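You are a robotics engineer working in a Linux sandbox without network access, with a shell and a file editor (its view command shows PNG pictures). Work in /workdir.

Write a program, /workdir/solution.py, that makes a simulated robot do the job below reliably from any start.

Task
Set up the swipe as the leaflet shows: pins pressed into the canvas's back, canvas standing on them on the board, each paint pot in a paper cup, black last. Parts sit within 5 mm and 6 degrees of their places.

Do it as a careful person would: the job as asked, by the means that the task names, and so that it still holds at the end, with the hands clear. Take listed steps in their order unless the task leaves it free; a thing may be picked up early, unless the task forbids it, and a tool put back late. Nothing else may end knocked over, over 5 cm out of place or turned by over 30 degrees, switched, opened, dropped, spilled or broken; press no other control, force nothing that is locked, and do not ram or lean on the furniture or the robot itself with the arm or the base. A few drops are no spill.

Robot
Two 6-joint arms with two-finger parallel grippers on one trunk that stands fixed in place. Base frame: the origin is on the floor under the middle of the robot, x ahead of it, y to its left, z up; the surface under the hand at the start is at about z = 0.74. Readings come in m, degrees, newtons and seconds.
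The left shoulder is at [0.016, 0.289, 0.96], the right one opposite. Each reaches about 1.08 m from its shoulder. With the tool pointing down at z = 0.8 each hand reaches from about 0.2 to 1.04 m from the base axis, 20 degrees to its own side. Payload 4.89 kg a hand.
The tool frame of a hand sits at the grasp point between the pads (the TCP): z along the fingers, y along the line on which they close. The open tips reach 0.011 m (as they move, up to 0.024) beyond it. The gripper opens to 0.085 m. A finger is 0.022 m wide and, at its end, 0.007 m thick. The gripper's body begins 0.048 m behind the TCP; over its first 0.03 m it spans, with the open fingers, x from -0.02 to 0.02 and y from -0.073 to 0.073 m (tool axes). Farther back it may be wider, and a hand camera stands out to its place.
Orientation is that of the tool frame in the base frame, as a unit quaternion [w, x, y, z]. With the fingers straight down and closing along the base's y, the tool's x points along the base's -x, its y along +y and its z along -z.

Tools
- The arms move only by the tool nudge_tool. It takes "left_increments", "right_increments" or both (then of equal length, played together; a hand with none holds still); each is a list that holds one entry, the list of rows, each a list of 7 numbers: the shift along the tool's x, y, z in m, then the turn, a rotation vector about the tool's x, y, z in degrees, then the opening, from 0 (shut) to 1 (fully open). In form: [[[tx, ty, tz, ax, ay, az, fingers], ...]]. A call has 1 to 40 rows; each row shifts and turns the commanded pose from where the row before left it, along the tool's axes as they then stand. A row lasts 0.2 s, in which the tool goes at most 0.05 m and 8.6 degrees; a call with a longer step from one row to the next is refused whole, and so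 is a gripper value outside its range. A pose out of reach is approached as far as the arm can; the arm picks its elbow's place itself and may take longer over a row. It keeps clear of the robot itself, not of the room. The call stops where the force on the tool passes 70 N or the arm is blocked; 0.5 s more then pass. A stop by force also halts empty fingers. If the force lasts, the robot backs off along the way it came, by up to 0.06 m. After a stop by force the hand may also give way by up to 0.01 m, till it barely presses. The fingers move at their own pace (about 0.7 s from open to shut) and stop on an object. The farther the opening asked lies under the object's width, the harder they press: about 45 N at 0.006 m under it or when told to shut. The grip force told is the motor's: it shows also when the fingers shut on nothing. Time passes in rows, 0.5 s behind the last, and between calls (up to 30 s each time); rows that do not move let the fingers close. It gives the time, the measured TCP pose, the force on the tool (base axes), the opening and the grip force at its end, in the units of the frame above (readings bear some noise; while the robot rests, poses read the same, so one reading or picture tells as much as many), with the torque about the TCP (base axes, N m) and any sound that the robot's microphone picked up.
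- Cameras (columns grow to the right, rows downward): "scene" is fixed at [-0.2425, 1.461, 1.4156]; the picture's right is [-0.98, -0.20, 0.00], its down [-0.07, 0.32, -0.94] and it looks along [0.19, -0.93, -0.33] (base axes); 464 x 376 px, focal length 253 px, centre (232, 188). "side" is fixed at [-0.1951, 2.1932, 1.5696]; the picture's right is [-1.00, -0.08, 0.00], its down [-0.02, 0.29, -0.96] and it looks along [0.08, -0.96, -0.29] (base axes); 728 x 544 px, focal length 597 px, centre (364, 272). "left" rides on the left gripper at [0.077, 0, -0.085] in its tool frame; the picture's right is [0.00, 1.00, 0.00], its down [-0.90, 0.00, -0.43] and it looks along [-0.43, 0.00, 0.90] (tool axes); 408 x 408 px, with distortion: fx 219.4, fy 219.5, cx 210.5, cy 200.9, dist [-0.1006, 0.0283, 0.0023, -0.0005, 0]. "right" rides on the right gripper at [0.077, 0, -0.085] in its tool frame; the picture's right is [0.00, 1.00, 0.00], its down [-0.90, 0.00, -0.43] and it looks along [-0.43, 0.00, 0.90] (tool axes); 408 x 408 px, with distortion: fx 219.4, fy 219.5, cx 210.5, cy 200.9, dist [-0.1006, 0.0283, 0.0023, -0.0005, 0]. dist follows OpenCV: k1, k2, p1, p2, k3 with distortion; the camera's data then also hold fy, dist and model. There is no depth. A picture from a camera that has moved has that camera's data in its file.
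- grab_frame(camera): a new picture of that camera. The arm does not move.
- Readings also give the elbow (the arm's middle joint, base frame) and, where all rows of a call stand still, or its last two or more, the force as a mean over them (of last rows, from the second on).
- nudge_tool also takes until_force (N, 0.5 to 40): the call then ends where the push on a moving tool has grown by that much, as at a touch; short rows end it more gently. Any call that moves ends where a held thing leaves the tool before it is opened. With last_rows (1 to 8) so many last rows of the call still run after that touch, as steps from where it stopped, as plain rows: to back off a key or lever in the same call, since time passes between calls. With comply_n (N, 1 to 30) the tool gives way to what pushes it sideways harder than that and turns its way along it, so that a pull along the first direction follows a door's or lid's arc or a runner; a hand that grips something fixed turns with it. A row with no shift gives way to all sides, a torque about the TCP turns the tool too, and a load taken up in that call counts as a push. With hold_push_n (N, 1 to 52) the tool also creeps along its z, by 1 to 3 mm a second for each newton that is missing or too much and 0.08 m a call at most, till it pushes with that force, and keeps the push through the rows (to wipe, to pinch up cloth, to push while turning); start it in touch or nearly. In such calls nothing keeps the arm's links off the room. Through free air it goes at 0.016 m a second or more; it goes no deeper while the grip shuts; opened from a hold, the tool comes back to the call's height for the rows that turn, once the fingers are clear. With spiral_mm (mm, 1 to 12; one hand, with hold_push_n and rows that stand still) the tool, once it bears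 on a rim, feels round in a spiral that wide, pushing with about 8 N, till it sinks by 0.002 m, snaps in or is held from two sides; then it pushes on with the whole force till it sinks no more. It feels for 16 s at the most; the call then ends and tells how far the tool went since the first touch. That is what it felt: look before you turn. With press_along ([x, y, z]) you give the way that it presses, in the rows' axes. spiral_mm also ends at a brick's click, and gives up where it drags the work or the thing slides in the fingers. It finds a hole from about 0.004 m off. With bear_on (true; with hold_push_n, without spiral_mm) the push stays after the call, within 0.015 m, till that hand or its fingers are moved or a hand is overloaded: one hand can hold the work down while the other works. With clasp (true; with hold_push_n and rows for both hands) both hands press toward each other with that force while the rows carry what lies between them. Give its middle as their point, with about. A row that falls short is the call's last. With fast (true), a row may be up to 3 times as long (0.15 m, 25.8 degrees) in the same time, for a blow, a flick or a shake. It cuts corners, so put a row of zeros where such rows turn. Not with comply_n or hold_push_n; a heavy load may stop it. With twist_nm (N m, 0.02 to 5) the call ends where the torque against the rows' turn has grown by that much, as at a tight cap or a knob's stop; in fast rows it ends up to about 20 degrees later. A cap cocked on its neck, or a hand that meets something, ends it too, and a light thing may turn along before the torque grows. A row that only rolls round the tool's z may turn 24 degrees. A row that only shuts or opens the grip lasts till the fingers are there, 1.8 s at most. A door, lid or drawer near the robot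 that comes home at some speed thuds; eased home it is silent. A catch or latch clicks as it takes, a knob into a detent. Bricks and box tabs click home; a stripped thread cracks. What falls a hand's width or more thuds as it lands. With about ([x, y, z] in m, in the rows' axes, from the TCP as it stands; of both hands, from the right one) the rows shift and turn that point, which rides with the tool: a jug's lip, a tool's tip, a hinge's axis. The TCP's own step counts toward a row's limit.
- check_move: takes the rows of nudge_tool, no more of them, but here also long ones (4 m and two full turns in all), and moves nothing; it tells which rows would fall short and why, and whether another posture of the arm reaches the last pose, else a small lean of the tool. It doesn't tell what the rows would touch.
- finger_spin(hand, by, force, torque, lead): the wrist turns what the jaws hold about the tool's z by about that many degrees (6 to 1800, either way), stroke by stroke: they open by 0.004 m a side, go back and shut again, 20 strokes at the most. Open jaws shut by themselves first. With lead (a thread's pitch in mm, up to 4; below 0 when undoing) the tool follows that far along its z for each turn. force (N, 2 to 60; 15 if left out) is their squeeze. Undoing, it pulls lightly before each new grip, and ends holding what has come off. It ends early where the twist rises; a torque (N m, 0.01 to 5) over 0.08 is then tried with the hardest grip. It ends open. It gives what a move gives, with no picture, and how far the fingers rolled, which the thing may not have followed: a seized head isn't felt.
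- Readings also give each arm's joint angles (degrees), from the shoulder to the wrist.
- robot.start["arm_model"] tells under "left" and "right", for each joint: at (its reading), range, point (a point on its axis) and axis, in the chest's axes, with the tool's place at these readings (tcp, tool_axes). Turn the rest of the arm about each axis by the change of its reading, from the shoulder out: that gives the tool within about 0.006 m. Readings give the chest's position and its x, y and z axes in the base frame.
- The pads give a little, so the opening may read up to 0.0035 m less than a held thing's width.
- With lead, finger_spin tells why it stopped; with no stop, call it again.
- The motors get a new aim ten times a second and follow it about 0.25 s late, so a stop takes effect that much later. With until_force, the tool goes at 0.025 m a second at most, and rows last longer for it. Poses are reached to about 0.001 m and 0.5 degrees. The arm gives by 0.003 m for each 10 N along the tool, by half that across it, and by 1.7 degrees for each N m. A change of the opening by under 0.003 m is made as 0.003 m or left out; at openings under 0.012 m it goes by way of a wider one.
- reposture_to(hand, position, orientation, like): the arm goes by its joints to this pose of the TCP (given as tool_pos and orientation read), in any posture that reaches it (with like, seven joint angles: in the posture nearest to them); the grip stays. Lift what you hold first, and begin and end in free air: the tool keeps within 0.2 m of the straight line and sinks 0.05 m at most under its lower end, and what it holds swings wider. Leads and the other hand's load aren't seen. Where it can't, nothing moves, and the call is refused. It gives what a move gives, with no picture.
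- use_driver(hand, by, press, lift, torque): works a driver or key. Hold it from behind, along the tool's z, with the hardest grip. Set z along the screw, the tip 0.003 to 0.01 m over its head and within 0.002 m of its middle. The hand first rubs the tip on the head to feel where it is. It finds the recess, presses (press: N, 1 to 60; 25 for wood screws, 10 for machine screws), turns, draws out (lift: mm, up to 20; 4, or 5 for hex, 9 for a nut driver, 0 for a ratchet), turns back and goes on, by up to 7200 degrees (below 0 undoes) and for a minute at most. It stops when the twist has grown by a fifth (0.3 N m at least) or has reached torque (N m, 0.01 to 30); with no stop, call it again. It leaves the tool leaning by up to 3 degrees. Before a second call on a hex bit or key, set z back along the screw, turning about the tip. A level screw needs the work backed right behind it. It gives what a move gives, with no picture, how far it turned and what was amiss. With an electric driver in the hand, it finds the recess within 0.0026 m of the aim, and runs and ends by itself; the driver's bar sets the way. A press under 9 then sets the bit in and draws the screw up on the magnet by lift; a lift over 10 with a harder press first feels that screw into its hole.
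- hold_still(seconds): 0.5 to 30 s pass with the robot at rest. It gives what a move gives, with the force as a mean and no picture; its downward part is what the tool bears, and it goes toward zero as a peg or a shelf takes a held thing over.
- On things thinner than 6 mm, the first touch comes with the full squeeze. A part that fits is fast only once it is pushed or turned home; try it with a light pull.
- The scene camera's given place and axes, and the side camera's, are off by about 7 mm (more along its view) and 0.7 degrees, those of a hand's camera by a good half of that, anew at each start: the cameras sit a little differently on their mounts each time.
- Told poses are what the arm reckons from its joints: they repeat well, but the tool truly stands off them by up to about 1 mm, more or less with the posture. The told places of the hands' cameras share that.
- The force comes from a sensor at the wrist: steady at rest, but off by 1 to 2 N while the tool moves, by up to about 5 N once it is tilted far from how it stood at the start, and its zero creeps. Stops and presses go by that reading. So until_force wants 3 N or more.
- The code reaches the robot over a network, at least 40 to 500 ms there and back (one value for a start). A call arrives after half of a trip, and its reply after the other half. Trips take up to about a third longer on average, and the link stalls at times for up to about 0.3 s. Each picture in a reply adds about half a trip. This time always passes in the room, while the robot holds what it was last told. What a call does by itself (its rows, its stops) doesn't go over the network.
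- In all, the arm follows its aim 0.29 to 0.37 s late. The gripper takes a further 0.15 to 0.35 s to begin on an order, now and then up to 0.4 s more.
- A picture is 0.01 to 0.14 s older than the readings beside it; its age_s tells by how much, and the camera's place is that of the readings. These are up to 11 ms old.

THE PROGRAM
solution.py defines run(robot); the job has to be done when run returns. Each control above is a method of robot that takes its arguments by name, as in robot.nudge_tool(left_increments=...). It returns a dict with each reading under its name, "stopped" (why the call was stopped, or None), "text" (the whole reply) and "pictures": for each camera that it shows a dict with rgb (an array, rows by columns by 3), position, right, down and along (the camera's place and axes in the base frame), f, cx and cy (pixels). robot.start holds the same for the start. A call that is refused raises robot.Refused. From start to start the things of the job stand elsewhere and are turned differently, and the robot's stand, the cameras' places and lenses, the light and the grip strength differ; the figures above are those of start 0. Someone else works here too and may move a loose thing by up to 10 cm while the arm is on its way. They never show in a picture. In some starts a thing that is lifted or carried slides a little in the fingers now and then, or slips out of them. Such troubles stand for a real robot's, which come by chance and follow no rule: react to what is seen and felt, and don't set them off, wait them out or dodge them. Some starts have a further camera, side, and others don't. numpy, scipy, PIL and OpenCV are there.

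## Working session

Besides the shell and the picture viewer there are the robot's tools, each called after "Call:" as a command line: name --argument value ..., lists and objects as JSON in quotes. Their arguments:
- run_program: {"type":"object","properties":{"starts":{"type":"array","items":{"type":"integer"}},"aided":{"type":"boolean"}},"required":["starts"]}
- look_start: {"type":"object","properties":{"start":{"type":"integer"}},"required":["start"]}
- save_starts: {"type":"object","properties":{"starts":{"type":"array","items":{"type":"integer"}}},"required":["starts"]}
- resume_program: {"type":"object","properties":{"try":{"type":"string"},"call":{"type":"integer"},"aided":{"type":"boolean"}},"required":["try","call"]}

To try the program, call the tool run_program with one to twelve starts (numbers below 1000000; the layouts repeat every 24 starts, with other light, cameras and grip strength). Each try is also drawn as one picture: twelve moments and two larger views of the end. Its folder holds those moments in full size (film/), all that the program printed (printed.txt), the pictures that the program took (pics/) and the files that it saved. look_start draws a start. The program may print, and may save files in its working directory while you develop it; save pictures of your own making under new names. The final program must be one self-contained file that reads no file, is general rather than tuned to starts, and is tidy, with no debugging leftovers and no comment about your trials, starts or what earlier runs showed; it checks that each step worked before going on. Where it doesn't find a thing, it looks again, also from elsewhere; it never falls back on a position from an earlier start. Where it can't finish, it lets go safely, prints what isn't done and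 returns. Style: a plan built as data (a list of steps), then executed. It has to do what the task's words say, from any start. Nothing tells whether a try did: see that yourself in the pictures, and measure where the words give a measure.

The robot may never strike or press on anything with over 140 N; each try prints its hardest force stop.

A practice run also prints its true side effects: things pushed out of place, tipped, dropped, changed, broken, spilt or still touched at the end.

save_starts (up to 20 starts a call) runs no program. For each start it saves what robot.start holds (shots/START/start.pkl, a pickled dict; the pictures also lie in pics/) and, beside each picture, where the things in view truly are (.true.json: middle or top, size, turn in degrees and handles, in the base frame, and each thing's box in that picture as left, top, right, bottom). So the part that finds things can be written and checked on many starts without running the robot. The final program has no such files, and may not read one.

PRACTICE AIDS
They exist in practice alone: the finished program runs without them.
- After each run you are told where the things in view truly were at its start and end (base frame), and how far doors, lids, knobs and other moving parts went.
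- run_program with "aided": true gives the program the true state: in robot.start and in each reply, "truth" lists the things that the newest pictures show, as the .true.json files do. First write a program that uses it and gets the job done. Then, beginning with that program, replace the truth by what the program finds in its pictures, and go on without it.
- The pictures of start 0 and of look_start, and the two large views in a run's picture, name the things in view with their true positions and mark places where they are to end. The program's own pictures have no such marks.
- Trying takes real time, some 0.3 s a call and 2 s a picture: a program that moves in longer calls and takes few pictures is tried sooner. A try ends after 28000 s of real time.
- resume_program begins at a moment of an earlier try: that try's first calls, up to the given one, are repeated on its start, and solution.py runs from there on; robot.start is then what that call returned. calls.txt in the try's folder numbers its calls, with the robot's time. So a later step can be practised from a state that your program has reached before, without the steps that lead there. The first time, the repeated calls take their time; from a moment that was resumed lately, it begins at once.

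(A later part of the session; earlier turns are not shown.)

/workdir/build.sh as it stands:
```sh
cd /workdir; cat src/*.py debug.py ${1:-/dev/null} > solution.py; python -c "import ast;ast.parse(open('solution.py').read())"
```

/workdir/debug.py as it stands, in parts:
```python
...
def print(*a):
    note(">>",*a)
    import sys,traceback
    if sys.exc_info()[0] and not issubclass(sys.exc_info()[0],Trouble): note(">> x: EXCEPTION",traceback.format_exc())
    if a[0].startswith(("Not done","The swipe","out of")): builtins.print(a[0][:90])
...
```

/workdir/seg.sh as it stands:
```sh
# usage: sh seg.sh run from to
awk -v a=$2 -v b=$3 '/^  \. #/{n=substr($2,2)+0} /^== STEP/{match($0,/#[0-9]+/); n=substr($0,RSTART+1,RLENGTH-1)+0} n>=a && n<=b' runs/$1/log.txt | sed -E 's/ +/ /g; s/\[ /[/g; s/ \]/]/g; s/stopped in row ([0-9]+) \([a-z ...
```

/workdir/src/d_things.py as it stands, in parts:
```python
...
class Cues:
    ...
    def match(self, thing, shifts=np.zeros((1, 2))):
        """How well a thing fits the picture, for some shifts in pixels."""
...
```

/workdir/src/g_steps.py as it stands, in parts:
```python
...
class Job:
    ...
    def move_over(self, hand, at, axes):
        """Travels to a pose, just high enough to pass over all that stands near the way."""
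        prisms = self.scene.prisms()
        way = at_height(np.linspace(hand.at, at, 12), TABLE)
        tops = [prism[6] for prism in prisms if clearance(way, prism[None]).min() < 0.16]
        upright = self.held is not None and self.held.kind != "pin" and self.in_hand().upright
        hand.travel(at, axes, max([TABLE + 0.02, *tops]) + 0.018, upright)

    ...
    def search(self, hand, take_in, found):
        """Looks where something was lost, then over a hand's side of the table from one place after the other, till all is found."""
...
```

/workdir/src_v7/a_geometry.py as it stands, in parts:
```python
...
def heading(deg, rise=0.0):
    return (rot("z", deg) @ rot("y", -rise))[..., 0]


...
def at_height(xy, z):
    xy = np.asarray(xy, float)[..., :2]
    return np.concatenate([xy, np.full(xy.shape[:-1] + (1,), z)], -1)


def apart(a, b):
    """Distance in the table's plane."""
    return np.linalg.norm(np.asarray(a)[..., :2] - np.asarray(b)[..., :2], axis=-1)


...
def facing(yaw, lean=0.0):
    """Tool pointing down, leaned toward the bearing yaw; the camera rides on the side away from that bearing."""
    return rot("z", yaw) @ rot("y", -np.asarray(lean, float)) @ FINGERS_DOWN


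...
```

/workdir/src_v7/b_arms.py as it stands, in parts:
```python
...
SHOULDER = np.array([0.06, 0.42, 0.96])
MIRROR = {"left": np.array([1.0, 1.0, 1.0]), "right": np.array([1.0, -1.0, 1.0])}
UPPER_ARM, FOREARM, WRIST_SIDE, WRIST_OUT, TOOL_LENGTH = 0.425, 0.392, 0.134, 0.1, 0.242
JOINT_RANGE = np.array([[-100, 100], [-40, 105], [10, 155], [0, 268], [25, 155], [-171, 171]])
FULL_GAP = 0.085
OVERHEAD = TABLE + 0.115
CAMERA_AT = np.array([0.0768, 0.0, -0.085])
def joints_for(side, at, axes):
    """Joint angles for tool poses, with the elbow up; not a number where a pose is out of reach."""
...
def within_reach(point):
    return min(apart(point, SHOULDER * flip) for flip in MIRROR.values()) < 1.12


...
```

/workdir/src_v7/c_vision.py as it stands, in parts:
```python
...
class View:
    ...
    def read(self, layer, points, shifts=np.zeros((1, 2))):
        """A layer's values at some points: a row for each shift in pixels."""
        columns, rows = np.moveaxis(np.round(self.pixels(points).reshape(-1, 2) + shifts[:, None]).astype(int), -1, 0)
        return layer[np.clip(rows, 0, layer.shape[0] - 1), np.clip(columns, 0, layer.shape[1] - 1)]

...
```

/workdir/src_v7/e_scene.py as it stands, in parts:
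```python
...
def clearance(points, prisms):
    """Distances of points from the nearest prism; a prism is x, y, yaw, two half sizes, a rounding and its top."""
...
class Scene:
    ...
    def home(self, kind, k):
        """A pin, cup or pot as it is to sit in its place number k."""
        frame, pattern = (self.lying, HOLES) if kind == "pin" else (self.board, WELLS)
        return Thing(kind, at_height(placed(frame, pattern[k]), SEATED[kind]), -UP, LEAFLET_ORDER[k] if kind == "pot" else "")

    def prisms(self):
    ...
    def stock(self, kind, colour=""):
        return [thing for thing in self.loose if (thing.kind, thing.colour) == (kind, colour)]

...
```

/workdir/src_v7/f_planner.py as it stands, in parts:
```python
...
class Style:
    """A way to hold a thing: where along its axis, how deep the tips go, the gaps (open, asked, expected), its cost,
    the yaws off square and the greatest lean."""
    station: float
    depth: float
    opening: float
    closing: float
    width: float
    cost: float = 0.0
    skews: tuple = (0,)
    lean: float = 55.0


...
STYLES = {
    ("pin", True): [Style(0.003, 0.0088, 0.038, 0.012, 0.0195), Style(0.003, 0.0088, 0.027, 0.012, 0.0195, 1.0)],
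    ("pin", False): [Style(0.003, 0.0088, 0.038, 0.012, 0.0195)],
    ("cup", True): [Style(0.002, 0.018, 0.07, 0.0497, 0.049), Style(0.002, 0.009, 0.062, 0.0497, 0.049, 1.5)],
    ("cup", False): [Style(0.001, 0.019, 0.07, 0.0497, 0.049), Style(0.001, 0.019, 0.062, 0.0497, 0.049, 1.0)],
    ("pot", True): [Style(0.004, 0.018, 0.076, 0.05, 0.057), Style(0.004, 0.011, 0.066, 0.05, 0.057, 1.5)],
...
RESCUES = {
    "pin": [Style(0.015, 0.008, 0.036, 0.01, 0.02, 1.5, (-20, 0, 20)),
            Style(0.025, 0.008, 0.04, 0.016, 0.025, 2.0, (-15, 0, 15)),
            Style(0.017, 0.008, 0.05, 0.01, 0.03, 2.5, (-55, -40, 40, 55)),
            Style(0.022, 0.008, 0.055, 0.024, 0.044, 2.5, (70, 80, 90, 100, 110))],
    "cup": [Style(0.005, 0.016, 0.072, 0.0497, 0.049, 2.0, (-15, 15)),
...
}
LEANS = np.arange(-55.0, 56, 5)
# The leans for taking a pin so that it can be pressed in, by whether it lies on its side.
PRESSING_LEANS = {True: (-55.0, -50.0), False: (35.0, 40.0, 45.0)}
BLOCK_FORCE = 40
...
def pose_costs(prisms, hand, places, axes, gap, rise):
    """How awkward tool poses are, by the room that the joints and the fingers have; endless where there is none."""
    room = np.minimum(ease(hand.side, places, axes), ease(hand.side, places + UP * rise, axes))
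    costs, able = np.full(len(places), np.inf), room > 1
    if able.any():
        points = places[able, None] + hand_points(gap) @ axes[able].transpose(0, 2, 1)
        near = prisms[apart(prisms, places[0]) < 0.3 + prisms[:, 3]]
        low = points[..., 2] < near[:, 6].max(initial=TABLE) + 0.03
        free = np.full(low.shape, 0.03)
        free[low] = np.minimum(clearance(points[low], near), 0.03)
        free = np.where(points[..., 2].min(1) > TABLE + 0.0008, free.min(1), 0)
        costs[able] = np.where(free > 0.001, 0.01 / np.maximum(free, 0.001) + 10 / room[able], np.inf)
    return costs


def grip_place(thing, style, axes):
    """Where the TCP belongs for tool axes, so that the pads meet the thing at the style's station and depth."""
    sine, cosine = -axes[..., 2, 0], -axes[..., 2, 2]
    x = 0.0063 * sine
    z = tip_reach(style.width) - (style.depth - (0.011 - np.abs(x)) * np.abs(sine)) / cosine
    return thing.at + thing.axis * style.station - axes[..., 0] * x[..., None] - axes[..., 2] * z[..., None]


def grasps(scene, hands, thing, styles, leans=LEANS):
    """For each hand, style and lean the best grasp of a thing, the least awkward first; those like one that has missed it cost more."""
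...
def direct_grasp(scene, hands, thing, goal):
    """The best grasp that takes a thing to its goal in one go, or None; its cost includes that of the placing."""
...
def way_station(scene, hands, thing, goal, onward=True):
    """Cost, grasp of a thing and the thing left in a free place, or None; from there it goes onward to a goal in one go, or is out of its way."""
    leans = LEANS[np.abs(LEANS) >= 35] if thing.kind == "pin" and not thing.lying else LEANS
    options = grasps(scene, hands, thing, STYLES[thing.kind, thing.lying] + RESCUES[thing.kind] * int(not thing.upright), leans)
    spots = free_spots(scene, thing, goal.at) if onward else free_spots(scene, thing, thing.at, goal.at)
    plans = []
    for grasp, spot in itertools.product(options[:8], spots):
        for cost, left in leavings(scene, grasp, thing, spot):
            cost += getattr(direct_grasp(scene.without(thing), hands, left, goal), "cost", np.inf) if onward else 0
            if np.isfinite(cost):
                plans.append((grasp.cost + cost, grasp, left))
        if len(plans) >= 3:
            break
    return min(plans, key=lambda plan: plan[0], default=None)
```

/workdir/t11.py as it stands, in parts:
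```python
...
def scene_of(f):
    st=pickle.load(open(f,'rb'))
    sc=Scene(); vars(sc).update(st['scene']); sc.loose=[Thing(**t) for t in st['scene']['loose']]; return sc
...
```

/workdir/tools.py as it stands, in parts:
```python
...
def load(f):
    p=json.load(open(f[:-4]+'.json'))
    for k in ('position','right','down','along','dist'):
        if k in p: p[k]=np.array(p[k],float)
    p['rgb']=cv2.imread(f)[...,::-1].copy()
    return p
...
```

```bash
cd /workdir && sh seg.sh 043_start93 210 250 190 | grep -v "look v"; sh seg.sh 042_start79 190 210 190 | grep -v "look v"
```

```text
 . #211 557.0 r [0.8212 -0.4465 0.8388] e[0.9 1.1 1.5] F[0.5 -0.8 0.4] g0.07 0.1 
 hover cup [-0.144 -0.184 0.] 7.016709298534876e-15 0.8 0.76
 . #213 558.6 r [0.8203 -0.4475 0.8377] e[1.1 1.4 2.] F[0.4 0. 0.5] g0.07 0.0 
 . #214 561.6 r [0.8197 -0.4477 0.797] e[0.5 1.2 1.7] F[-0.1 0.1 1.] g0.07 0.0 
 . #215 564.0 r [0.8197 -0.4476 0.7968] e[0.5 1.3 1.5] F[0.3 0.1 0.5] g0.0508 0.1 @1 the held thing left
 . #216 568.8 r [0.8631 -0.0574 0.8893] e[-0.3 0. 0.5] F[-0.4 -0.4 0.4] g0.0504 0.7 
 TRUTH cup prior-true [1. -1.2 -16.1] tilt 0 2 seen-true [1. -1.2 -16.1] 0
 board marks [8] [0.7494 0.0106 -89.809]
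 . #218 575.2 r [0.7941 0.0108 1.0482] e[-0.3 -0.1 0.2] F[0.8 -0.3 0.2] g0.0504 0.5 
 board marks [4, 5, 6, 7, 8] [0.7492 0.0108 -89.8454]
 . #220 580.2 r [0.8636 -0.0566 0.8896] e[-0.2 0. 0.8] F[1. 0. 0.6] g0.0504 1.3 
 TRUTH cup prior-true [3.9 -1.9 -15.9] tilt 0 3 seen-true [3.9 -1.9 -15.9] 0
 . #222 582.0 r [0.8644 -0.0565 0.8732] e[0.3 0.2 0.2] F[0.8 0.7 0.6] g0.0504 0.9 
 . #223 585.4 r [0.8643 -0.056 0.8181] e[0.2 0.7 12.1] F[1. 0.2 0.4] g0.0504 1.8 @14 the force on the t
 down [0.4587 0.6496 9.3]
>> cup 4 in the rack: the cup doesn't go into its place
 TRUTH cup prior-true [1.5 -1.2 -4.6] tilt 0 0 seen-true [1.5 -1.2 -4.6] 0
 . #225 590.0 r [0.7611 -0.2591 0.8223] e[0.7 -0. 0.5] F[0.4 -0.4 0.3] g0.0504 0.7 
 TRUTH cup prior-true [1.2 -0.7 -3.8] tilt 0 0 seen-true [1.2 -0.7 -3.8] 0
 . #227 591.6 r [0.76 -0.2593 0.8167] e[0.2 -0.2 0.4] F[0.3 0.2 1.4] g0.0504 1.1 
 . #228 594.3 r [0.7606 -0.259 0.7948] e[0.8 0.1 0.4] F[0.4 0.9 1.3] g0.0504 1.7 
 . #229 595.9 r [0.7606 -0.259 0.7948] e[0.8 0.1 0.4] F[0.5 0.9 0.5] g0.0644 0.0 
 . #230 597.9 r [0.7602 -0.2593 0.8344] e[0.4 -0.2 -0.] F[0.2 0.5 0.6] g0.0644 0.0 
 . #231 599.6 r [0.7608 -0.2592 0.8746] e[1. -0.1 0.2] F[0.7 0.9 0.1] g0.0644 0.1 
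 . #232 605.2 r [0.8584 -0.0566 0.9516] e[-0.2 0.3 -0.2] F[0.4 0.4 0.5] g0.0852 0.2 
 rack {3: 'empty', 4: 'empty', 1: 'cup', 2: 'cup', 0: 'cup'}
== STEP cup 4 in the rack #233 real 783 cpu 35
 . #234 609.6 r [0.7764 -0.2592 0.9276] e[0.3 -0.1 0.2] F[0.3 0. 0.3] g0.0852 0.0 
 plan cup [0.7596 -0.259 0.795] [-0. -0. -1.] 0.85
 ('right', 0.07, 1.5, 10) None
 . #236 613.5 r [0.7605 -0.2593 0.8376] e[0.4 -0.3 0.3] F[0. 0.8 1.] g0.0704 0.1 
 hover cup [1.3433 0.4021 0.] 7.016709298534876e-15 0.49 -0.05
>> cup 4 in the rack: the cup is no longer where it was
 . #238 615.5 r [0.7604 -0.2591 0.8774] e[0.3 -0.1 0.1] F[-0.6 -0.2 0.1] g0.0704 0.0 
 . #239 619.3 r [0.8584 -0.0568 0.9518] e[-0.2 0.1 -0.] F[0.2 0.1 0.7] g0.0852 0.0 
 rack {3: 'empty', 4: 'empty', 1: 'cup', 0: 'cup', 2: 'cup'}
== STEP cup 4 in the rack #240 real 795 cpu 37
 . #241 624.1 r [0.68 -0.321 0.9274] e[-0.1 -0.1 0.] F[0.3 0.2 0.5] g0.0852 0.0 
 plan cup [0.6644 -0.3204 0.795] [-0. -0. -1.] 0.8
 ('right', 0.07, 1.5, 10) None
 . #243 629.6 r [0.6642 -0.3213 0.8371] e[0. -0.4 -0.2] F[0.2 0.1 0.5] g0.0704 0.1 
 hover cup [-0.1096 -0.1188 0.] 7.016709298534876e-15 0.76 0.75
 . #245 632.5 r [0.6648 -0.321 0.7977] e[0.6 -0.1 0.3] F[0.4 0.3 0.3] g0.0704 0.0 
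 . #246 634.2 r [0.6647 -0.3209 0.7973] e[0.5 0. -0.1] F[0.9 0.4 0.9] g0.05 1.7 @1 the held thing left
 . #247 639.0 r [0.8637 -0.0571 0.8893] e[-0.3 -0.3 0.] F[-0.5 0.5 0.2] g0.05 1.2 
 TRUTH cup prior-true [-1.2 0.4 0.3] tilt 0 0 seen-true [-1.2 0.4 0.3] 0
 board marks [7, 8] [0.7492 0.0108 -89.8454]
 . #249 640.7 r [0.8646 -0.0573 0.8746] e[0.4 -0.9 0.3] F[0.1 0.5 0.6] g0.05 1.0 
 . #250 644.7 r [0.8649 -0.0569 0.8078] e[0.7 -0.5 0.5] F[0.1 0.1 1.7] g0.05 1.4 
 down [1.0093 -0.1495 -1.5]
 . #190 510.9 r [0.6791 -0.4041 0.9276] e[0.5 0.1 0.2] F[0.8 0.2 0.] g0.0851 0.2 
 plan cup [0.6632 -0.4039 0.795] [-0. -0. -1.] 0.82
 ('right', 0.07, 1.4, 5) None
 . #192 515.2 r [0.663 -0.4045 0.837] e[0. -0.4 0.4] F[1.1 0.1 0.6] g0.0699 0.1 
 hover cup [0.1977 0.0917 0.] 7.016709298534876e-15 0.91 0.73
 . #194 518.2 r [0.6633 -0.4046 0.7965] e[0.3 -0.5 0.4] F[0.7 -0.1 0.2] g0.0699 0.0 
 . #195 520.2 r [0.6634 -0.4047 0.7968] e[0.4 -0.6 0.7] F[0.9 0.3 -0.3] g0.0511 0.1 
 . #196 521.0 r [0.663 -0.4049 0.821] e[-201.4 -262.8 -67.8] F[0.9 -0.6 -0.5] g0.0503 3.5 @1 the held thing left
 TRUTH cup prior-true [1.3 0.8 -7.6] tilt 0 0 seen-true [1.3 0.8 -7.6] 0
 . #198 525.6 r [0.8642 -0.1411 0.8894] e[-0.2 1. 0.6] F[0.8 -0.4 -0.4] g0.0471 2.4 
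 TRUTH cup prior-true [0.6 1.3 -9.1] tilt 0 1 seen-true [0.6 1.3 -9.1] 0
 board marks [6, 7, 8] [0.7506 -0.1403 -90.2631]
 . #200 527.2 r [0.8652 -0.1423 0.8734] e[0.2 0.4 0.2] F[1.2 -0.5 0.5] g0.0471 2.7 
 . #201 530.6 r [0.8647 -0.1417 0.8172] e[-0.3 1. 11.] F[0.8 -0.2 -0.4] g0.0471 1.8 @14 the force on the t
 down [-0.0642 -0.0003 8.4]
>> cup 3 in the rack: the cup doesn't go into its place
 TRUTH cup prior-true [0.5 0.5 -4.9] tilt 0 0 seen-true [0.5 0.5 -4.9] 0
 . #203 536.6 r [0.7612 0.1295 0.8232] e[-1.4 -0.7 1.4] F[0.5 -0.4 0.4] g0.0471 1.9 
 TRUTH cup prior-true [0.1 0.9 -4.9] tilt 0 0 seen-true [0.1 0.9 -4.9] 0
 . #205 538.0 r [0.7625 0.1298 0.816] e[-1.6 -1. 0.6] F[1. -0.5 0.] g0.0471 1.6 
 . #206 540.7 r [0.7629 0.1298 0.796] e[-1.2 -1. 1.8] F[0.6 -0.8 2.3] g0.0471 1.9 
 . #207 542.0 r [0.7629 0.1298 0.7959] e[-1.2 -1. 1.7] F[0.7 -0.3 0.7] g0.064 0.1 
 . #208 543.8 r [0.763 0.1299 0.8359] e[-1.1 -0.9 1.7] F[0.8 0.1 -0.5] g0.064 0.0 
 . #209 545.5 r [0.7628 0.1296 0.876] e[-1.3 -1.2 1.8] F[0.8 -0.2 0.3] g0.064 0.1 
 . #210 552.4 r [0.859 -0.1412 0.9529] e[-0.8 -0.4 1.1] F[0.6 -0.2 -0.1] g0.0851 0.0 
 rack {2: 'empty', 4: 'empty', 3: 'empty', 0: 'cup', 1: 'cup'}
```

```bash
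cd /workdir && cat > cupgrip.py <<'EOF'
import glob,re,numpy as np
rows=[]
for f in sorted(glob.glob('runs/03[8-9]*/log.txt')+glob.glob('runs/04*/log.txt')):
    L=open(f).read().split('\n')
    for i,l in enumerate(L):
        if l.startswith('   hover cup'):
            seq=[]
            for m in L[i+1:i+16]:
                g=re.search(r'#(\d+) .* g([\d.]+) ([\d.]+) ?(.*)',m)
                if g and float(g[2])<0.056: seq.append((int(g[1]),float(g[2]),float(g[3]),'left the' in g[4]))
                t=re.match(r'   TRUTH cup prior-true \[(.*?)\] tilt (\d+) (\S+)',m)
                if t:
                    rows.append((f.split('/')[1],seq,np.array(t[1].split(),float),t[3])); break
                if m.startswith('>>'): break
print(len(rows))
import collections
for lo,hi in ((0,0.35),(0.35,0.8),(0.8,1.3),(1.3,2),(2,99)):
    r=[x for x in rows if x[1] and lo<=x[1][0][2]<hi]
    d=np.array([np.linalg.norm(x[2]) for x in r])
    print(lo,hi,len(r),'slid>3.5',(d>3.5).sum(),'out',(d>25).sum(),'gap',np.percentile([x[1][0][1] for x in r],[0,50,100]))
for x in rows:
    if np.linalg.norm(x[2])>3.5: print(x)
EOF
python cupgrip.py; cat oval.py | head -20
```

```text
250
0 0.35 28 slid>3.5 5 out 3 gap [0.0429 0.0505 0.054 ]
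0.35 0.8 17 slid>3.5 2 out 2 gap [0.0493 0.0504 0.0508]
0.8 1.3 69 slid>3.5 2 out 2 gap [0.0484 0.05   0.0508]
1.3 2 92 slid>3.5 3 out 3 gap [0.0482 0.0496 0.0508]
2 99 44 slid>3.5 6 out 3 gap [0.0435  0.04905 0.0511 ]
('038_start52', [(183, 0.0469, 25.6, False), (184, 0.0502, 1.0, False)], array([ 0.1,  0.6, -4. ]), '0')
('038_start68', [(212, 0.0451, 12.2, False), (213, 0.0499, 1.7, False)], array([-3. ,  0.1, -8.4]), '0')
('040_start54', [(247, 0.0511, 0.1, False), (248, 0.0503, 0.1, False)], array([ 43.7, -33.5, -88.9]), '0')
('040_start54', [(257, 0.0488, 1.8, False), (258, 0.0484, 0.1, False)], array([-18. ,   4.5, -92.4]), '0')
('040_start55', [(180, 0.0483, 19.4, False), (181, 0.0504, 0.1, False)], array([-10.1,  -0.9, -53.3]), '0')
('040_start55', [(203, 0.048, 22.4, False), (204, 0.0493, 0.1, False)], array([ -6.7,   1.4, -39.2]), '0')
('040_start64', [(156, 0.0435, 11.1, False), (157, 0.0508, 0.8, False)], array([ 4.4,  0.4, -6.3]), '0')
('040_start64', [(217, 0.0513, 0.1, False), (218, 0.0496, 0.1, False)], array([ 36.9, -34. , -92.2]), '0')
('040_start64', [(256, 0.0476, 0.1, False)], array([  4.5,  -5.5, -77.4]), '83')
('042_start79', [(169, 0.0503, 1.2, False), (170, 0.05, 0.0, False)], array([ 73.4, -12.7, -82.4]), '0')
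('042_start79', [(195, 0.0511, 0.1, False), (196, 0.0503, 3.5, False)], array([ 1.3,  0.8, -7.6]), '0')
('042_start80', [(233, 0.0506, 1.7, False)], array([-16.2,   0.4, -92. ]), '0')
('042_start81', [(127, 0.05, 0.7, False), (128, 0.0504, 0.1, False)], array([-37. ,   1.5, -86.5]), '0')
('042_start81', [(139, 0.0496, 17.6, False), (140, 0.0496, 0.1, False)], array([-29.2,   1.3, -64.6]), '0')
('042_start81', [(180, 0.0504, 0.7, False), (181, 0.05, 0.0, False)], array([ -0.4,  37. , -96.9]), '0')
('042_start83', [(268, 0.0499, 0.9, False), (269, 0.0499, 0.1, False)], array([-48.9,  23. , -89.4]), '0')
('043_start90', [(193, 0.0505, 1.6, False), (194, 0.0499, 0.1, False)], array([ 19.6,   0.6, -43.2]), '0')
('043_start93', [(215, 0.0508, 0.1, False), (216, 0.0504, 0.7, False)], array([  1. ,  -1.2, -16.1]), '2')
from dev import *
import sys,re
def oval(v,c):
    ways=spokes(72); radii=np.arange(0.021,0.030,0.0001); pts=at_height(c,c[2]+0.0272)+ways[:,None]*radii[:,None]
    pr=gaussian_filter1d(v.sample('light',pts).astype(float),6,axis=1,mode='nearest'); st=-np.gradient(np.gradient(pr,axis=1),axis=1)
    r=radii[st[:,5:-5].argmax(1)+5]; a=np.arange(72)*np.pi/36; D=np.c_[np.ones(72),np.cos(a),np.sin(a),np.cos(2*a),np.sin(2*a)]; w=np.ones(72)
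    for i in range(10):
        x=np.linalg.lstsq(D*w[:,None],r*w,rcond=None)[0]; w=1/(1+((D@x-r)/0.0005)**2)
    return round(4000*np.hypot(x[3],x[4]),1)
for run in sys.argv[1:]:
    L=open(rundir(run)+'/log.txt').read().split('\n'); out=[]
    for i,l in enumerate(L):
        if l.startswith('RES'):
            n=int(next(x for x in L[i:] if 'look v' in x).split()[1][1:]); v=VP(run,n)
            t=min((t for t in v.truth if 'cup' in t['name']),key=lambda t:apart(t['centre'],v.tool_at))
            out.append((l.split()[1],float(oval(v,np.array(t['centre'])))))
    print(run,out)
```

```bash
cd /workdir && python - <<'EOF'
import pickle
st=pickle.load(open('shots/0/start.pkl','rb'))
print([ (j['at'],j['range']) for j in st['arm_model']['right']['joints']] if isinstance(st['arm_model']['right'],dict) and 'joints' in st['arm_model']['right'] else st['arm_model']['right'])
EOF
grep -n "within_reach\|\.lean\b\|lean=" src/*.py; cat resume.sh; sed -n '/def travel/,$p' src/b_arms.py | tail -42
```

```text
{'at': [-12.65, 14.33, 0.0, 95.51, 109.82, 89.96, -12.7], 'range': [[-170.0, 170.0], [-95.0, 112.0], [0.0, 0.0], [2.0, 164.0], [-66.0, 273.0], [-170.0, 170.0], [-175.0, 175.0]], 'point': [[0.06, -0.42, 0.0], [0.0902, -0.2854, 0.0], [0.0902, -0.2854, 0.0], [0.1642, -0.4362, 0.4118], [0.5239, -0.517, 0.2787], [0.5517, -0.3931, 0.2787], [0.6493, -0.4149, 0.1787]], 'axis': [[0.0, 0.0, 1.0], [0.2191, 0.9757, 0.0], [0.0, 0.0, 0.0], [0.2191, 0.9757, 0.0], [-0.2191, -0.9757, 0.0], [-0.9757, 0.2191, 0.0004], [-0.0002, 0.0007, -1.0]], 'slides': [False, False, False, False, False, False, False], 'tcp': [0.6493, -0.4148, 0.0366], 'tool_axes': [[-1.0, -0.0008, 0.0002], [-0.0008, 1.0, 0.0007], [-0.0002, 0.0007, -1.0]]}
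src/a_geometry.py:135:def facing(yaw, lean=0.0):
src/b_arms.py:47:def within_reach(point):
src/b_arms.py:200:    def peer(self, target, distance, yaw=0.0, lean=0.0):
src/e_scene.py:112:        pins = [pin for pin, _ in readings if pin.score > 0.62 and within_reach(pin.at)]
src/f_planner.py:34:            Style(0.003, -0.008, 0.062, 0.046, 0.046, 4.0, lean=10)],
src/f_planner.py:37:            Style(0.004, -0.006, 0.068, 0.048, 0.055, 4.0, lean=10)],
src/f_planner.py:81:        if abs(lean) > style.lean:
src/g_steps.py:54:    def overlook(self, hand, target, distance, yaw=0.0, lean=0.0):
# usage: sh resume.sh runs/NNN_startK CALL [extra]
cd /workdir; f=$(printf "%s/s%03d.pkl" $1 $2); (echo "RESUME='$(base64 -w0 $f)'"; cat ${3:-/dev/null}) > /tmp/res.py; sh build.sh /tmp/res.py
        """Goes up till hand and load are above the floor's height, across, and down to a pose."""
        start, goal = joints_for(self.side, self.at, self.axes), joints_for(self.side, at, axes)
        if np.isnan(goal).any():
            raise Trouble(f"the {self.side} arm can't reach {np.round(at, 3)}")
        if np.isnan(start).any():
            start = np.delete(self.reply[self.side + "_joint angles"], 2)
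        count = int(max(np.abs(goal - start).max() / 6, np.linalg.norm(at - self.at) / 0.035)) + 1
        shares = np.linspace(0, 1, count + 1)
        turns = axes_for(self.side, start + shares[:, None] * (goal - start))
        places = self.at + shares[:, None] * (at - self.at)
        if upright:
            spins = turns @ self.axes.T
            yaws = np.degrees(np.arctan2(spins[:, 1, 0] - spins[:, 0, 1], spins[:, 0, 0] + spins[:, 1, 1]))
            level = rot("z", yaws) @ self.axes
            if (ease(self.side, places, level) > 0).all():
                turns = level
        lowest = (turns[:, 2] @ np.vstack([hand_points(self.opening), self.load]).T).min(1)
        places[:, 2] = np.maximum(places[:, 2], floor - lowest)
        for _ in range(15):
            short = np.nan_to_num(joints_for(self.side, places, turns)[:, 2]) < JOINT_RANGE[2, 0]
            places[short, :2] += 0.004 * unit((SHOULDER * MIRROR[self.side] - places[short])[:, :2])
        poses = list(zip(places, turns))
        rise = [None] * 2 * int(places[0, 2] > self.at[2] + 0.005)
        sink = [None] * 2 * int(places[-1, 2] > at[2] + 0.005)
        self.follow(poses[:1] + rise + poses[1:] + sink + [(at, axes)])

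    def look(self):
        picture = self.robot.grab_frame(camera=self.side)["pictures"][self.side]
        return View(picture, self.mount, self.gap, *self.measured())

    def peer(self, target, distance, yaw=0.0, lean=0.0):
        """Takes a picture of a point from about the given side, leaning the hand outward and standing off as far as its reach needs."""
        outward = rot("z", bearing(target - SHOULDER * MIRROR[self.side]))
        distances, leans = lattice(distance + np.array([0, 0.1, 0.2]), np.arange(0, 60, 4)).T
        axes = outward @ rot("y", -leans) @ outward.T @ facing(yaw, lean)
        places = target - axes @ CAMERA_AT - distances[:, None] * (axes @ heading(180, 80))
        fits = np.flatnonzero(ease(self.side, places, axes) > 10)
        if not len(fits):
            raise Trouble(f"the {self.side} camera can't be brought to {np.round(target, 2)}")
        self.travel(places[fits[0]], axes[fits[0]], OVERHEAD)
        return self.look()
```

```bash
cd /workdir && python - <<'EOF'
p='src/f_planner.py'; s=open(p).read()
s=s.replace('''    the yaws off square and the greatest lean."""''','''    the yaws off square, the leans that it allows, and how far the hand stays back."""''')
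s=s.replace('''    lean: float = 55.0
''','''    leans: range = range(56)
    short: float = 0.0
''')
s=s.replace("4.0, lean=10)","4.0, leans=range(11))")
s=s.replace('''LEANS = np.arange(-55.0, 56, 5)
''','''# Ways to take a standing pot at full stretch, good only for standing it nearer.
STRETCHES = [Style(0.008, 0.013, 0.074, 0.05, 0.057, 400 * short, leans=range(55, 56), short=short) for short in (0.008, 0.015, 0.021, 0.027)]
LEANS = np.arange(-55, 56, 5)
''')
s=s.replace("PRESSING_LEANS = {True: (-55.0, -50.0), False: (35.0, 40.0, 45.0)}","PRESSING_LEANS = {True: (-55, -50), False: (35, 40, 45)}")
s=s.replace('''    return thing.at + thing.axis * style.station - axes[..., 0] * x[..., None] - axes[..., 2] * z[..., None]
''','''    back = style.short * at_height(axes[..., 2], 0.0) / np.maximum(np.abs(sine), 0.1)[..., None]
    return thing.at + thing.axis * style.station - axes[..., 0] * x[..., None] - axes[..., 2] * z[..., None] - back
''')
s=s.replace("        if abs(lean) > style.lean:\n","        if abs(lean) not in style.leans:\n")
s=s.replace('''    options = grasps(scene, hands, thing, STYLES[thing.kind, thing.lying] + RESCUES[thing.kind] * int(not thing.upright), leans)
''','''    spare = STRETCHES * int(thing.kind == "pot" and not within_reach(thing.at, 1.06)) if thing.upright else RESCUES[thing.kind]
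    options = grasps(scene, hands, thing, STYLES[thing.kind, thing.lying] + spare, leans)
''')
open(p,'w').write(s)
p='src/b_arms.py'; s=open(p).read()
s=s.replace('''def within_reach(point):
    return min(apart(point, SHOULDER * flip) for flip in MIRROR.values()) < 1.12''','''def within_reach(point, reach):
    return min(apart(point, SHOULDER * flip) for flip in MIRROR.values()) < reach''')
open(p,'w').write(s)
p='src/e_scene.py'; s=open(p).read()
s=s.replace("within_reach(pin.at)]","within_reach(pin.at, 1.12)]")
open(p,'w').write(s)
EOF
cat > t13.py <<'EOF'
__name__='x'
exec(open('t11.py').read())
sc=scene_of('runs/043_start88/s331.pkl')
pot=sc.stock('pot','green')[0]; goal=sc.home('pot',0)
for x in np.arange(1.10,1.16,0.005):
    pot.at=np.array([x,-0.2176,0.816]); t=time.time()
    d=direct_grasp(sc,[L,R],pot,goal); st=way_station(sc,[L,R],pot,goal)
    print(round(x,3),round(float(apart(pot.at,[0.06,-0.42])),3),d and round(d.cost,1),st and (round(st[0],1),st[1].style.short,st[1].at,st[1].axes[:,2],st[1].axes[:,0],st[2].at),round(time.time()-t,1))
EOF
python t13.py
```

```text
1.1 1.06 4.7 (np.float64(5.9), 0.0, array([ 1.0986, -0.2184,  0.8197]), array([ 0.6634,  0.383 , -0.6428]), array([0.5567, 0.3214, 0.766 ]), array([0.8115, 0.2802, 0.816 ])) 0.6
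1.105 1.064 5.9 (np.float64(7.1), 0.0, array([ 1.1034, -0.2182,  0.8197]), array([ 0.7198,  0.262 , -0.6428]), array([0.604 , 0.2198, 0.766 ]), array([0.8115, 0.2802, 0.816 ])) 0.4
1.11 1.069 5.9 (np.float64(7.1), 0.0, array([ 1.1084, -0.2182,  0.8197]), array([ 0.7198,  0.262 , -0.6428]), array([0.604 , 0.2198, 0.766 ]), array([0.8115, 0.2802, 0.816 ])) 0.5
1.115 1.074 8.9 (np.float64(10.1), 0.0, array([ 1.1141, -0.2179,  0.819 ]), array([ 0.7698,  0.2802, -0.5736]), array([0.539 , 0.1962, 0.8192]), array([0.8115, 0.2802, 0.816 ])) 0.4
1.12 1.079 None (np.float64(13.0), 0.008, array([ 1.1116, -0.2207,  0.815 ]), array([ 0.7698,  0.2802, -0.5736]), array([0.539 , 0.1962, 0.8192]), array([0.8115, 0.2802, 0.816 ])) 0.5
1.125 1.084 None (np.float64(15.7), 0.015, array([ 1.11  , -0.2231,  0.815 ]), array([ 0.7698,  0.2802, -0.5736]), array([0.539 , 0.1962, 0.8192]), array([0.8115, 0.2802, 0.816 ])) 0.5
1.13 1.089 None (np.float64(18.1), 0.021, array([ 1.1094, -0.2251,  0.815 ]), array([ 0.7698,  0.2802, -0.5736]), array([0.539 , 0.1962, 0.8192]), array([0.8115, 0.2802, 0.816 ])) 0.4
1.135 1.094 None (np.float64(18.3), 0.021, array([ 1.1144, -0.2251,  0.815 ]), array([ 0.7698,  0.2802, -0.5736]), array([0.539 , 0.1962, 0.8192]), array([0.8115, 0.2802, 0.816 ])) 0.4
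1.14 1.099 None (np.float64(21.4), 0.027, array([ 1.1137, -0.2272,  0.815 ]), array([ 0.7698,  0.2802, -0.5736]), array([0.539 , 0.1962, 0.8192]), array([0.8115, 0.2802, 0.816 ])) 0.4
1.145 1.104 None None 0.0
1.15 1.109 None None 0.0
1.155 1.114 None None 0.0
```

```bash
cd /workdir && cat > mode.py <<'EOF'
DEADLINE=_time.time()+900
STRETCHES=STRETCHES[3:]
SKIP=lambda job,name: not name.startswith('green')
EOF
sh resume.sh runs/043_start88 331 mode.py
```

```text
(no output)
```

Call:
resume_program --try "043_start88" --call 331 --aided true

```text
start 88: the program ran to its end; ended at 1015 s after 1 calls; force stops 0; side effects: none; picture: runs/044_start88/film.png
truly, at the start (base frame, m): narrow canvas middle [0.836, 0.288, 0.751], turned 5.0 degrees; small paper cup middle [0.693, -0.246, 0.768], turned -4.0 degrees; green paint pot middle [1.066, -0.198, 0.778], turned 7.0 degrees; small paper cup middle [0.705, -0.324, 0.768], turned 9.0 degrees; magenta paint pot middle [1.037, -0.288, 0.778], turned 72.0 degrees; small paper cup middle [0.725, -0.451, 0.768], turned 15.0 degrees; teal paint pot middle [0.942, -0.216, 0.778], turned -7.0 degrees; small paper cup middle [0.844, -0.229, 0.768], turned 5.0 degrees; violet paint pot middle [0.844, -0.431, 0.778], turned 151.0 degrees; small paper cup middle [0.834, -0.304, 0.768], turned -9.0 degrees; black paint pot middle [0.932, -0.369, 0.778], turned 5.0 degrees; blue push pin middle [0.687, 0.045, 0.752], turned 165.0 degrees; blue push pin middle [0.716, 0.422, 0.752], turned 135.0 degrees; blue push pin middle [0.825, 0.482, 0.752], turned 81.0 degrees; blue push pin middle [0.972, 0.474, 0.752], turned -109.0 degrees; pouring board middle [0.846, 0.01, 0.757], turned -90.0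 degrees
truly, at the end (base frame, m): narrow canvas middle [0.802, 0.01, 0.794], turned 90.0 degrees; small paper cup middle [0.914, 0.011, 0.78], turned -114.0 degrees; green paint pot middle [1.12, -0.217, 0.778], turned 7.0 degrees; small paper cup middle [0.914, 0.077, 0.78], turned -42.0 degrees; magenta paint pot middle [1.037, -0.288, 0.778], turned 72.0 degrees; small paper cup middle [0.914, 0.146, 0.78], turned -97.0 degrees; teal paint pot middle [0.942, -0.216, 0.778], turned -7.0 degrees; small paper cup middle [0.915, -0.125, 0.78], turned 48.0 degrees; violet paint pot middle [0.844, -0.431, 0.778], turned 151.0 degrees; small paper cup middle [0.915, -0.057, 0.78], turned 132.0 degrees; black paint pot middle [0.932, -0.369, 0.778], turned 5.0 degrees; blue push pin middle [0.839, -0.128, 0.774], turned -134.0 degrees; blue push pin middle [0.765, 0.149, 0.774], turned -92.0 degrees; blue push pin middle [0.839, 0.149, 0.774], turned -41.0 degrees; blue push pin middle [0.765, -0.128, 0.774], turned 153.0 degrees; pouring board middle [0.846, 0.01, 0.757], turned -90.0 degrees
out of real time
```

```bash
cd /workdir && ls runs | tail -3 && cat > mode.py <<'EOF'
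DEADLINE=_time.time()+4000
STRETCHES=STRETCHES[3:]
SKIP=lambda job,name: not name.startswith('green')
EOF
sh resume.sh runs/043_start88 331 mode.py; grep -n "STRETCHES" solution.py
```

```text
043_start94
043_start96
044_start88
1184:STRETCHES = [Style(0.008, 0.013, 0.074, 0.05, 0.057, 400 * short, leans=range(55, 56), short=short) for short in (0.008, 0.015, 0.021, 0.027)]
1317:    spare = STRETCHES * int(thing.kind == "pot" and not within_reach(thing.at, 1.06)) if thing.upright else RESCUES[thing.kind]
2162:STRETCHES=STRETCHES[3:]
```

Call:
resume_program --try "043_start88" --call 331 --aided true

```text
start 88: the program ran to its end; ended at 1094 s after 29 calls; force stops 0; side effects: none; picture: runs/045_start88/film.png
truly, at the start (base frame, m): narrow canvas middle [0.836, 0.288, 0.751], turned 5.0 degrees; small paper cup middle [0.693, -0.246, 0.768], turned -4.0 degrees; green paint pot middle [1.066, -0.198, 0.778], turned 7.0 degrees; small paper cup middle [0.705, -0.324, 0.768], turned 9.0 degrees; magenta paint pot middle [1.037, -0.288, 0.778], turned 72.0 degrees; small paper cup middle [0.725, -0.451, 0.768], turned 15.0 degrees; teal paint pot middle [0.942, -0.216, 0.778], turned -7.0 degrees; small paper cup middle [0.844, -0.229, 0.768], turned 5.0 degrees; violet paint pot middle [0.844, -0.431, 0.778], turned 151.0 degrees; small paper cup middle [0.834, -0.304, 0.768], turned -9.0 degrees; black paint pot middle [0.932, -0.369, 0.778], turned 5.0 degrees; blue push pin middle [0.687, 0.045, 0.752], turned 165.0 degrees; blue push pin middle [0.716, 0.422, 0.752], turned 135.0 degrees; blue push pin middle [0.825, 0.482, 0.752], turned 81.0 degrees; blue push pin middle [0.972, 0.474, 0.752], turned -109.0 degrees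; pouring board middle [0.846, 0.01, 0.757], turned -90.0 degrees
truly, at the end (base frame, m): narrow canvas middle [0.802, 0.01, 0.794], turned 90.0 degrees; small paper cup middle [0.914, 0.011, 0.78], turned -114.0 degrees; green paint pot middle [0.915, 0.146, 0.795], turned 48.0 degrees; small paper cup middle [0.914, 0.077, 0.78], turned -42.0 degrees; magenta paint pot middle [1.037, -0.288, 0.778], turned 72.0 degrees; small paper cup middle [0.915, 0.146, 0.779], turned -97.0 degrees; teal paint pot middle [0.942, -0.216, 0.778], turned -7.0 degrees; small paper cup middle [0.915, -0.125, 0.78], turned 48.0 degrees; violet paint pot middle [0.844, -0.431, 0.778], turned 151.0 degrees; small paper cup middle [0.915, -0.057, 0.78], turned 132.0 degrees; black paint pot middle [0.932, -0.369, 0.778], turned 5.0 degrees; blue push pin middle [0.839, -0.128, 0.774], turned -134.0 degrees; blue push pin middle [0.765, -0.128, 0.774], turned 153.0 degrees; pouring board middle [0.846, 0.01, 0.757], turned -90.0 degrees; leaflet middle [1.166, 0.096, 0.873], turned -104.0 degrees; pin block middle [0.847, 0.4, 0.75], turned -90.0 degrees
The swipe is set up.
```

```bash
cd /workdir && sh seg.sh 045_start88 0 400 190 | grep -v "look v"
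```

```text
cwd /workdir/runs/045_start88
== STEP green pot in its cup #331 real 0 cpu 1
 . #332 1014.7 r [1.0341 -0.2354 0.9294] e[0.6 0.6 0.9] F[0.8 -2.8 1.2] g0.0853 0.1 
 plan pot green [1.119 -0.2176 0.816] [-0. -0. -1.] 1.0
 None (20.5, 'right', (0,), 55, array([0.8115, 0.2802, 0.816]), array([-0., -0., -1.]))
 . #334 1024.3 r [1.0936 -0.2266 0.8557] e[0.9 0.6 0.7] F[1.5 -4. 2.] g0.0745 0.0 
 hover pot [2.0849 -0.8444 0.] 7.016709298534876e-15 0.96 0.88
 . #336 1027.0 r [1.0944 -0.2282 0.8549] e[0.5 0.4 0.7] F[1.2 -3.9 1.9] g0.0745 0.0 
 . #337 1030.0 r [1.095 -0.2281 0.8211] e[1.1 0.5 6.8] F[1.4 -4.2 2.] g0.0745 0.0 the right forearm leant on something, up to 20 N
 . #338 1032.7 r [1.0955 -0.2281 0.8221] e[1.6 0.5 7.8] F[1.6 -3.9 2.6] g0.0561 17.5 the right forearm leant on something, up to 26 N
 . #339 1039.4 r [0.8026 0.2555 0.8474] e[0.1 1. 0.3] F[0.7 -1.7 0.6] g0.0561 17.6 the right forearm leant on something, up to 26 N
 TRUTH pot prior-true [-1.9 0.6 2.] tilt 0 0 seen-true [-1.9 0.6 2.] 0
 . #341 1041.9 r [0.8029 0.2544 0.8421] e[0.6 1. 0.3] F[0.9 -1.9 0.6] g0.0561 16.8 
 . #342 1045.0 r [0.803 0.2544 0.8202] e[0.7 1. 6.4] F[1.6 -1.4 1.7] g0.0561 17.5 @11 the force on the t
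 . #343 1046.7 r [0.8029 0.2544 0.8202] e[-0.1 0. 0.] F[1.5 -1.5 1.5] g0.0694 0.1 
 . #344 1049.1 r [0.8029 0.2541 0.86] e[-0.1 -0.3 -0.2] F[1.4 -1.7 1.5] g0.0694 0.0 
 . #345 1057.6 r [0.5 -0.5495 1.0522] e[0. 0.5 2.2] F[0.7 0.1 0.2] g0.0694 0.0 
 . #346 1062.2 l [0.8221 0.2802 0.9483] e[-0.8 -0.1 0.5] F[-1.3 0.1 0.5] g0.0853 0.0 
 plan pot green [0.81 0.2805 0.816] [-0. -0. -1.] 1.0
 ('left', 0.074, 1.6, 10) None
 . #348 1066.6 l [0.8089 0.2804 0.8606] e[-0.8 -0.1 0.9] F[-1.2 0. 1.1] g0.0745 0.0 
 hover pot [0.2779 -0.2379 0.] 7.016709298534876e-15 0.89 0.69
 . #350 1069.1 l [0.8103 0.2805 0.8596] e[-0.6 0.1 0.8] F[-1.4 0.1 1.8] g0.0745 0.0 
 . #351 1072.3 l [0.8102 0.2805 0.8192] e[-0.7 0.1 0.2] F[-0.8 0.7 1.4] g0.0745 0.0 
 . #352 1074.8 l [0.8103 0.2804 0.8196] e[-0.6 0. 0.6] F[-1. 0.9 1.2] g0.0575 18.0 
 . #353 1079.2 l [0.9158 0.147 0.9168] e[0.3 0.7 0.2] F[-0.9 0.6 0.] g0.0575 17.6 
 TRUTH pot prior-true [0.4 -0.5 0.7] tilt 0 0 seen-true [0.4 -0.5 0.7] 0
 board marks [4, 5, 6, 7] [0.8014 0.0102 -90.0312]
 . #355 1081.9 l [0.9149 0.1457 0.9015] e[-0.3 0. 0.1] F[-1.1 0.3 0.2] g0.0575 17.5 
 . #356 1086.0 l [0.9151 0.1465 0.8364] e[-0.1 0.8 10.] F[-1.2 -0.2 1.2] g0.0575 17.6 @16 the force on the to
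 down [-0.4053 0.1637 -0.2]
 . #357 1087.9 l [0.9151 0.1466 0.8364] e[0. 0.1 0.] F[-1.2 -0.2 0.2] g0.0697 0.1 
 . #358 1090.3 l [0.9149 0.1464 0.8764] e[-0.2 -0.1 -0.] F[-0.9 0.6 0.1] g0.0697 0.1 
 . #359 1093.6 l [0.9104 0.1455 0.9519] e[-0.2 -0.7 0.1] F[-0.9 0.9 0.3] g0.0853 0.1 
 rack {3: 'cup', 2: 'cup', 1: 'cup', 0: 'pot'}
>> The swipe is set up.
```

```bash
cd /workdir && grep -l "leant\|struck\|touched the\|bumped" runs/*/log.txt; grep -h "leant" runs/0[2-4]*/log.txt | cut -c1-200 | head -20; echo; cat runs/04[0-3]*/log.txt | grep "^  \. #" | sed -E 's/^.* g0\.[0-9]+ [0-9.]+ //' | sed -E 's/[-0-9.]+//g' | cut -c1-120 | sort | uniq -c | sort -rn | head -20
```

```text
runs/045_start88/log.txt
  . #337 1030.0 r [ 1.095  -0.2281  0.8211] e[1.1 0.5 6.8] F[ 1.4 -4.2  2. ] g0.0745 0.0  the right forearm leant on something, up to 20 N
  . #338 1032.7 r [ 1.0955 -0.2281  0.8221] e[1.6 0.5 7.8] F[ 1.6 -3.9  2.6] g0.0561 17.5  the right forearm leant on something, up to 26 N
  . #339 1039.4 r [0.8026 0.2555 0.8474] e[0.1 1.  0.3] F[ 0.7 -1.7  0.6] g0.0561 17.6  the right forearm leant on something, up to 26 N

   8319 
    215 stopped in row  (right hand): the force on the t
    134 stopped in row  (left hand): it sank and bears ag the left tool went since the first touch: [, , ] heard: snap
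     88 stopped in row  (right hand): the held thing left
     51 stopped in row  (left hand): the force on the to
     43 stopped in row  (right hand): the held thing lef
     36 stopped in row  (left hand): the force on the too
     10 stopped in row  (right hand): the force on the to
     10 stopped in row  (right hand): it sank and bears a the right tool went since the first touch: [, , ] heard: snap
      5 stopped in row  (left hand): the held thing left 
      3 stopped in row  (right hand): the held thing lef heard: thud
      3 stopped in row  (left hand): the held thing left
      2 stopped in row  (left hand): it sank and bears ag the left tool went since the first touch: [, , ]
      1 stopped in row  (right hand): the held thing lef heard: thud, thud
      1  the left tool went since the first touch: [, , ]
```

```bash
cd /workdir && python - <<'EOF'
p='src/b_arms.py'; s=open(p).read()
s=s.replace('''FULL_GAP = 0.085
''','''FULL_GAP, ARM_RADIUS = 0.085, 0.065
''')
s=s.replace('''def within_reach(point, reach):''','''def forearm_points(side, at, axes):
    """Points in the middle of the forearm's lower end and of the wrist at tool poses."""
    pan, lift, elbow = np.moveaxis(joints_for(side, at, axes)[..., None, :3], -1, 0)
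    along, inward = np.array([[0.6, 0.8, 1, 1, 1], [0, 0, 0, 0.5, 1]])[..., None]
    points = UPPER_ARM * heading(-pan, 90 - lift) + along * FOREARM * heading(-pan, 90 - lift - elbow) + inward * WRIST_SIDE * heading(-pan - 90)
    return (SHOULDER + points) * MIRROR[side]


def within_reach(point, reach):''')
open(p,'w').write(s)
p='src/f_planner.py'; s=open(p).read()
s=s.replace('''        costs[able] = np.where(free > 0.001''','''        free = np.minimum(free, clearance(forearm_points(hand.side, places[able], axes[able]), prisms).min(1) - ARM_RADIUS)
        costs[able] = np.where(free > 0.001''')
s=s.replace("by the room that the joints and the fingers have;","by the room that the joints, the hand and the forearm have;")
open(p,'w').write(s)
p='src/g_steps.py'; s=open(p).read()
old='''        tops = [prism[6] for prism in prisms if clearance(way, prism[None]).min() < 0.16]
'''
new='''        arm = np.linspace(forearm_points(hand.side, hand.at, hand.axes), forearm_points(hand.side, at, axes), 12)
        tops = [prism[6] for prism in prisms if clearance(way, prism[None]).min() < 0.16 or clearance(arm, prism[None]).min() < 0.11]
'''
assert old in s
open(p,'w').write(s.replace(old,new))
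EOF
cat > t13.py <<'EOF'
__name__='x'
exec(open('t11.py').read())
print(forearm_points('right',np.array([0.6493,-0.4148,0.9966]),facing(0)))
sc=scene_of('runs/043_start88/s331.pkl')
print(forearm_points('right',np.array([1.095,-0.2281,0.8211]),facing(20,55)),clearance(forearm_points('right',np.array([1.095,-0.2281,0.8211]),facing(20,55)),sc.prisms()))
pot=sc.stock('pot','green')[0]; goal=sc.home('pot',0)
for x in np.arange(1.10,1.15,0.005):
    pot.at=np.array([x,-0.2176,0.816]); t=time.time()
    d=direct_grasp(sc,[L,R],pot,goal); st=way_station(sc,[L,R],pot,goal)
    print(round(x,3),round(float(apart(pot.at,[0.06,-0.42])),3),d and round(d.cost,1),st and (round(st[0],1),st[1].style.short,st[1].at,st[1].axes[:,2],st[1].axes[:,0],st[2].at),round(time.time()-t,1))
EOF
python t13.py
```

```text
[[ 0.3785 -0.4914  1.2919]
 [ 0.4505 -0.5075  1.2652]
 [ 0.5224 -0.5237  1.2386]
 [ 0.5371 -0.4583  1.2386]
 [ 0.5517 -0.3929  1.2386]]
[[ 0.7007 -0.4275  0.9355]
 [ 0.774  -0.4283  0.9077]
 [ 0.8472 -0.4292  0.8798]
 [ 0.848  -0.3622  0.8798]
 [ 0.8488 -0.2952  0.8798]] [0.1652 0.1003 0.0638 0.075  0.1036]
1.1 1.06 4.7 (np.float64(5.9), 0.0, array([ 1.0986, -0.2184,  0.8197]), array([ 0.6634,  0.383 , -0.6428]), array([0.5567, 0.3214, 0.766 ]), array([0.8115, 0.2802, 0.816 ])) 0.6
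1.105 1.064 5.9 (np.float64(7.1), 0.0, array([ 1.1034, -0.2182,  0.8197]), array([ 0.7198,  0.262 , -0.6428]), array([0.604 , 0.2198, 0.766 ]), array([0.8115, 0.2802, 0.816 ])) 0.7
1.11 1.069 5.9 (np.float64(7.1), 0.0, array([ 1.1084, -0.2182,  0.8197]), array([ 0.7198,  0.262 , -0.6428]), array([0.604 , 0.2198, 0.766 ]), array([0.8115, 0.2802, 0.816 ])) 0.8
1.115 1.074 None (np.float64(25.6), 0.021, array([ 1.0982, -0.2317,  0.815 ]), array([ 0.6275,  0.5265, -0.5736]), array([0.4394, 0.3687, 0.8192]), array([0.8115, 0.2802, 0.816 ])) 0.7
1.12 1.079 None (np.float64(28.0), 0.027, array([ 1.0986, -0.2356,  0.815 ]), array([ 0.6275,  0.5265, -0.5736]), array([0.4394, 0.3687, 0.8192]), array([0.8115, 0.2802, 0.816 ])) 0.7
1.125 1.084 None (np.float64(33.2), 0.027, array([ 1.0975, -0.2127,  0.815 ]), array([ 0.8067, -0.1422, -0.5736]), array([ 0.5649, -0.0996,  0.8192]), array([0.8115, 0.2802, 0.816 ])) 0.7
1.13 1.089 None None 0.1
1.135 1.094 None None 0.1
1.14 1.099 None None 0.1
1.145 1.104 None None 0.1
```

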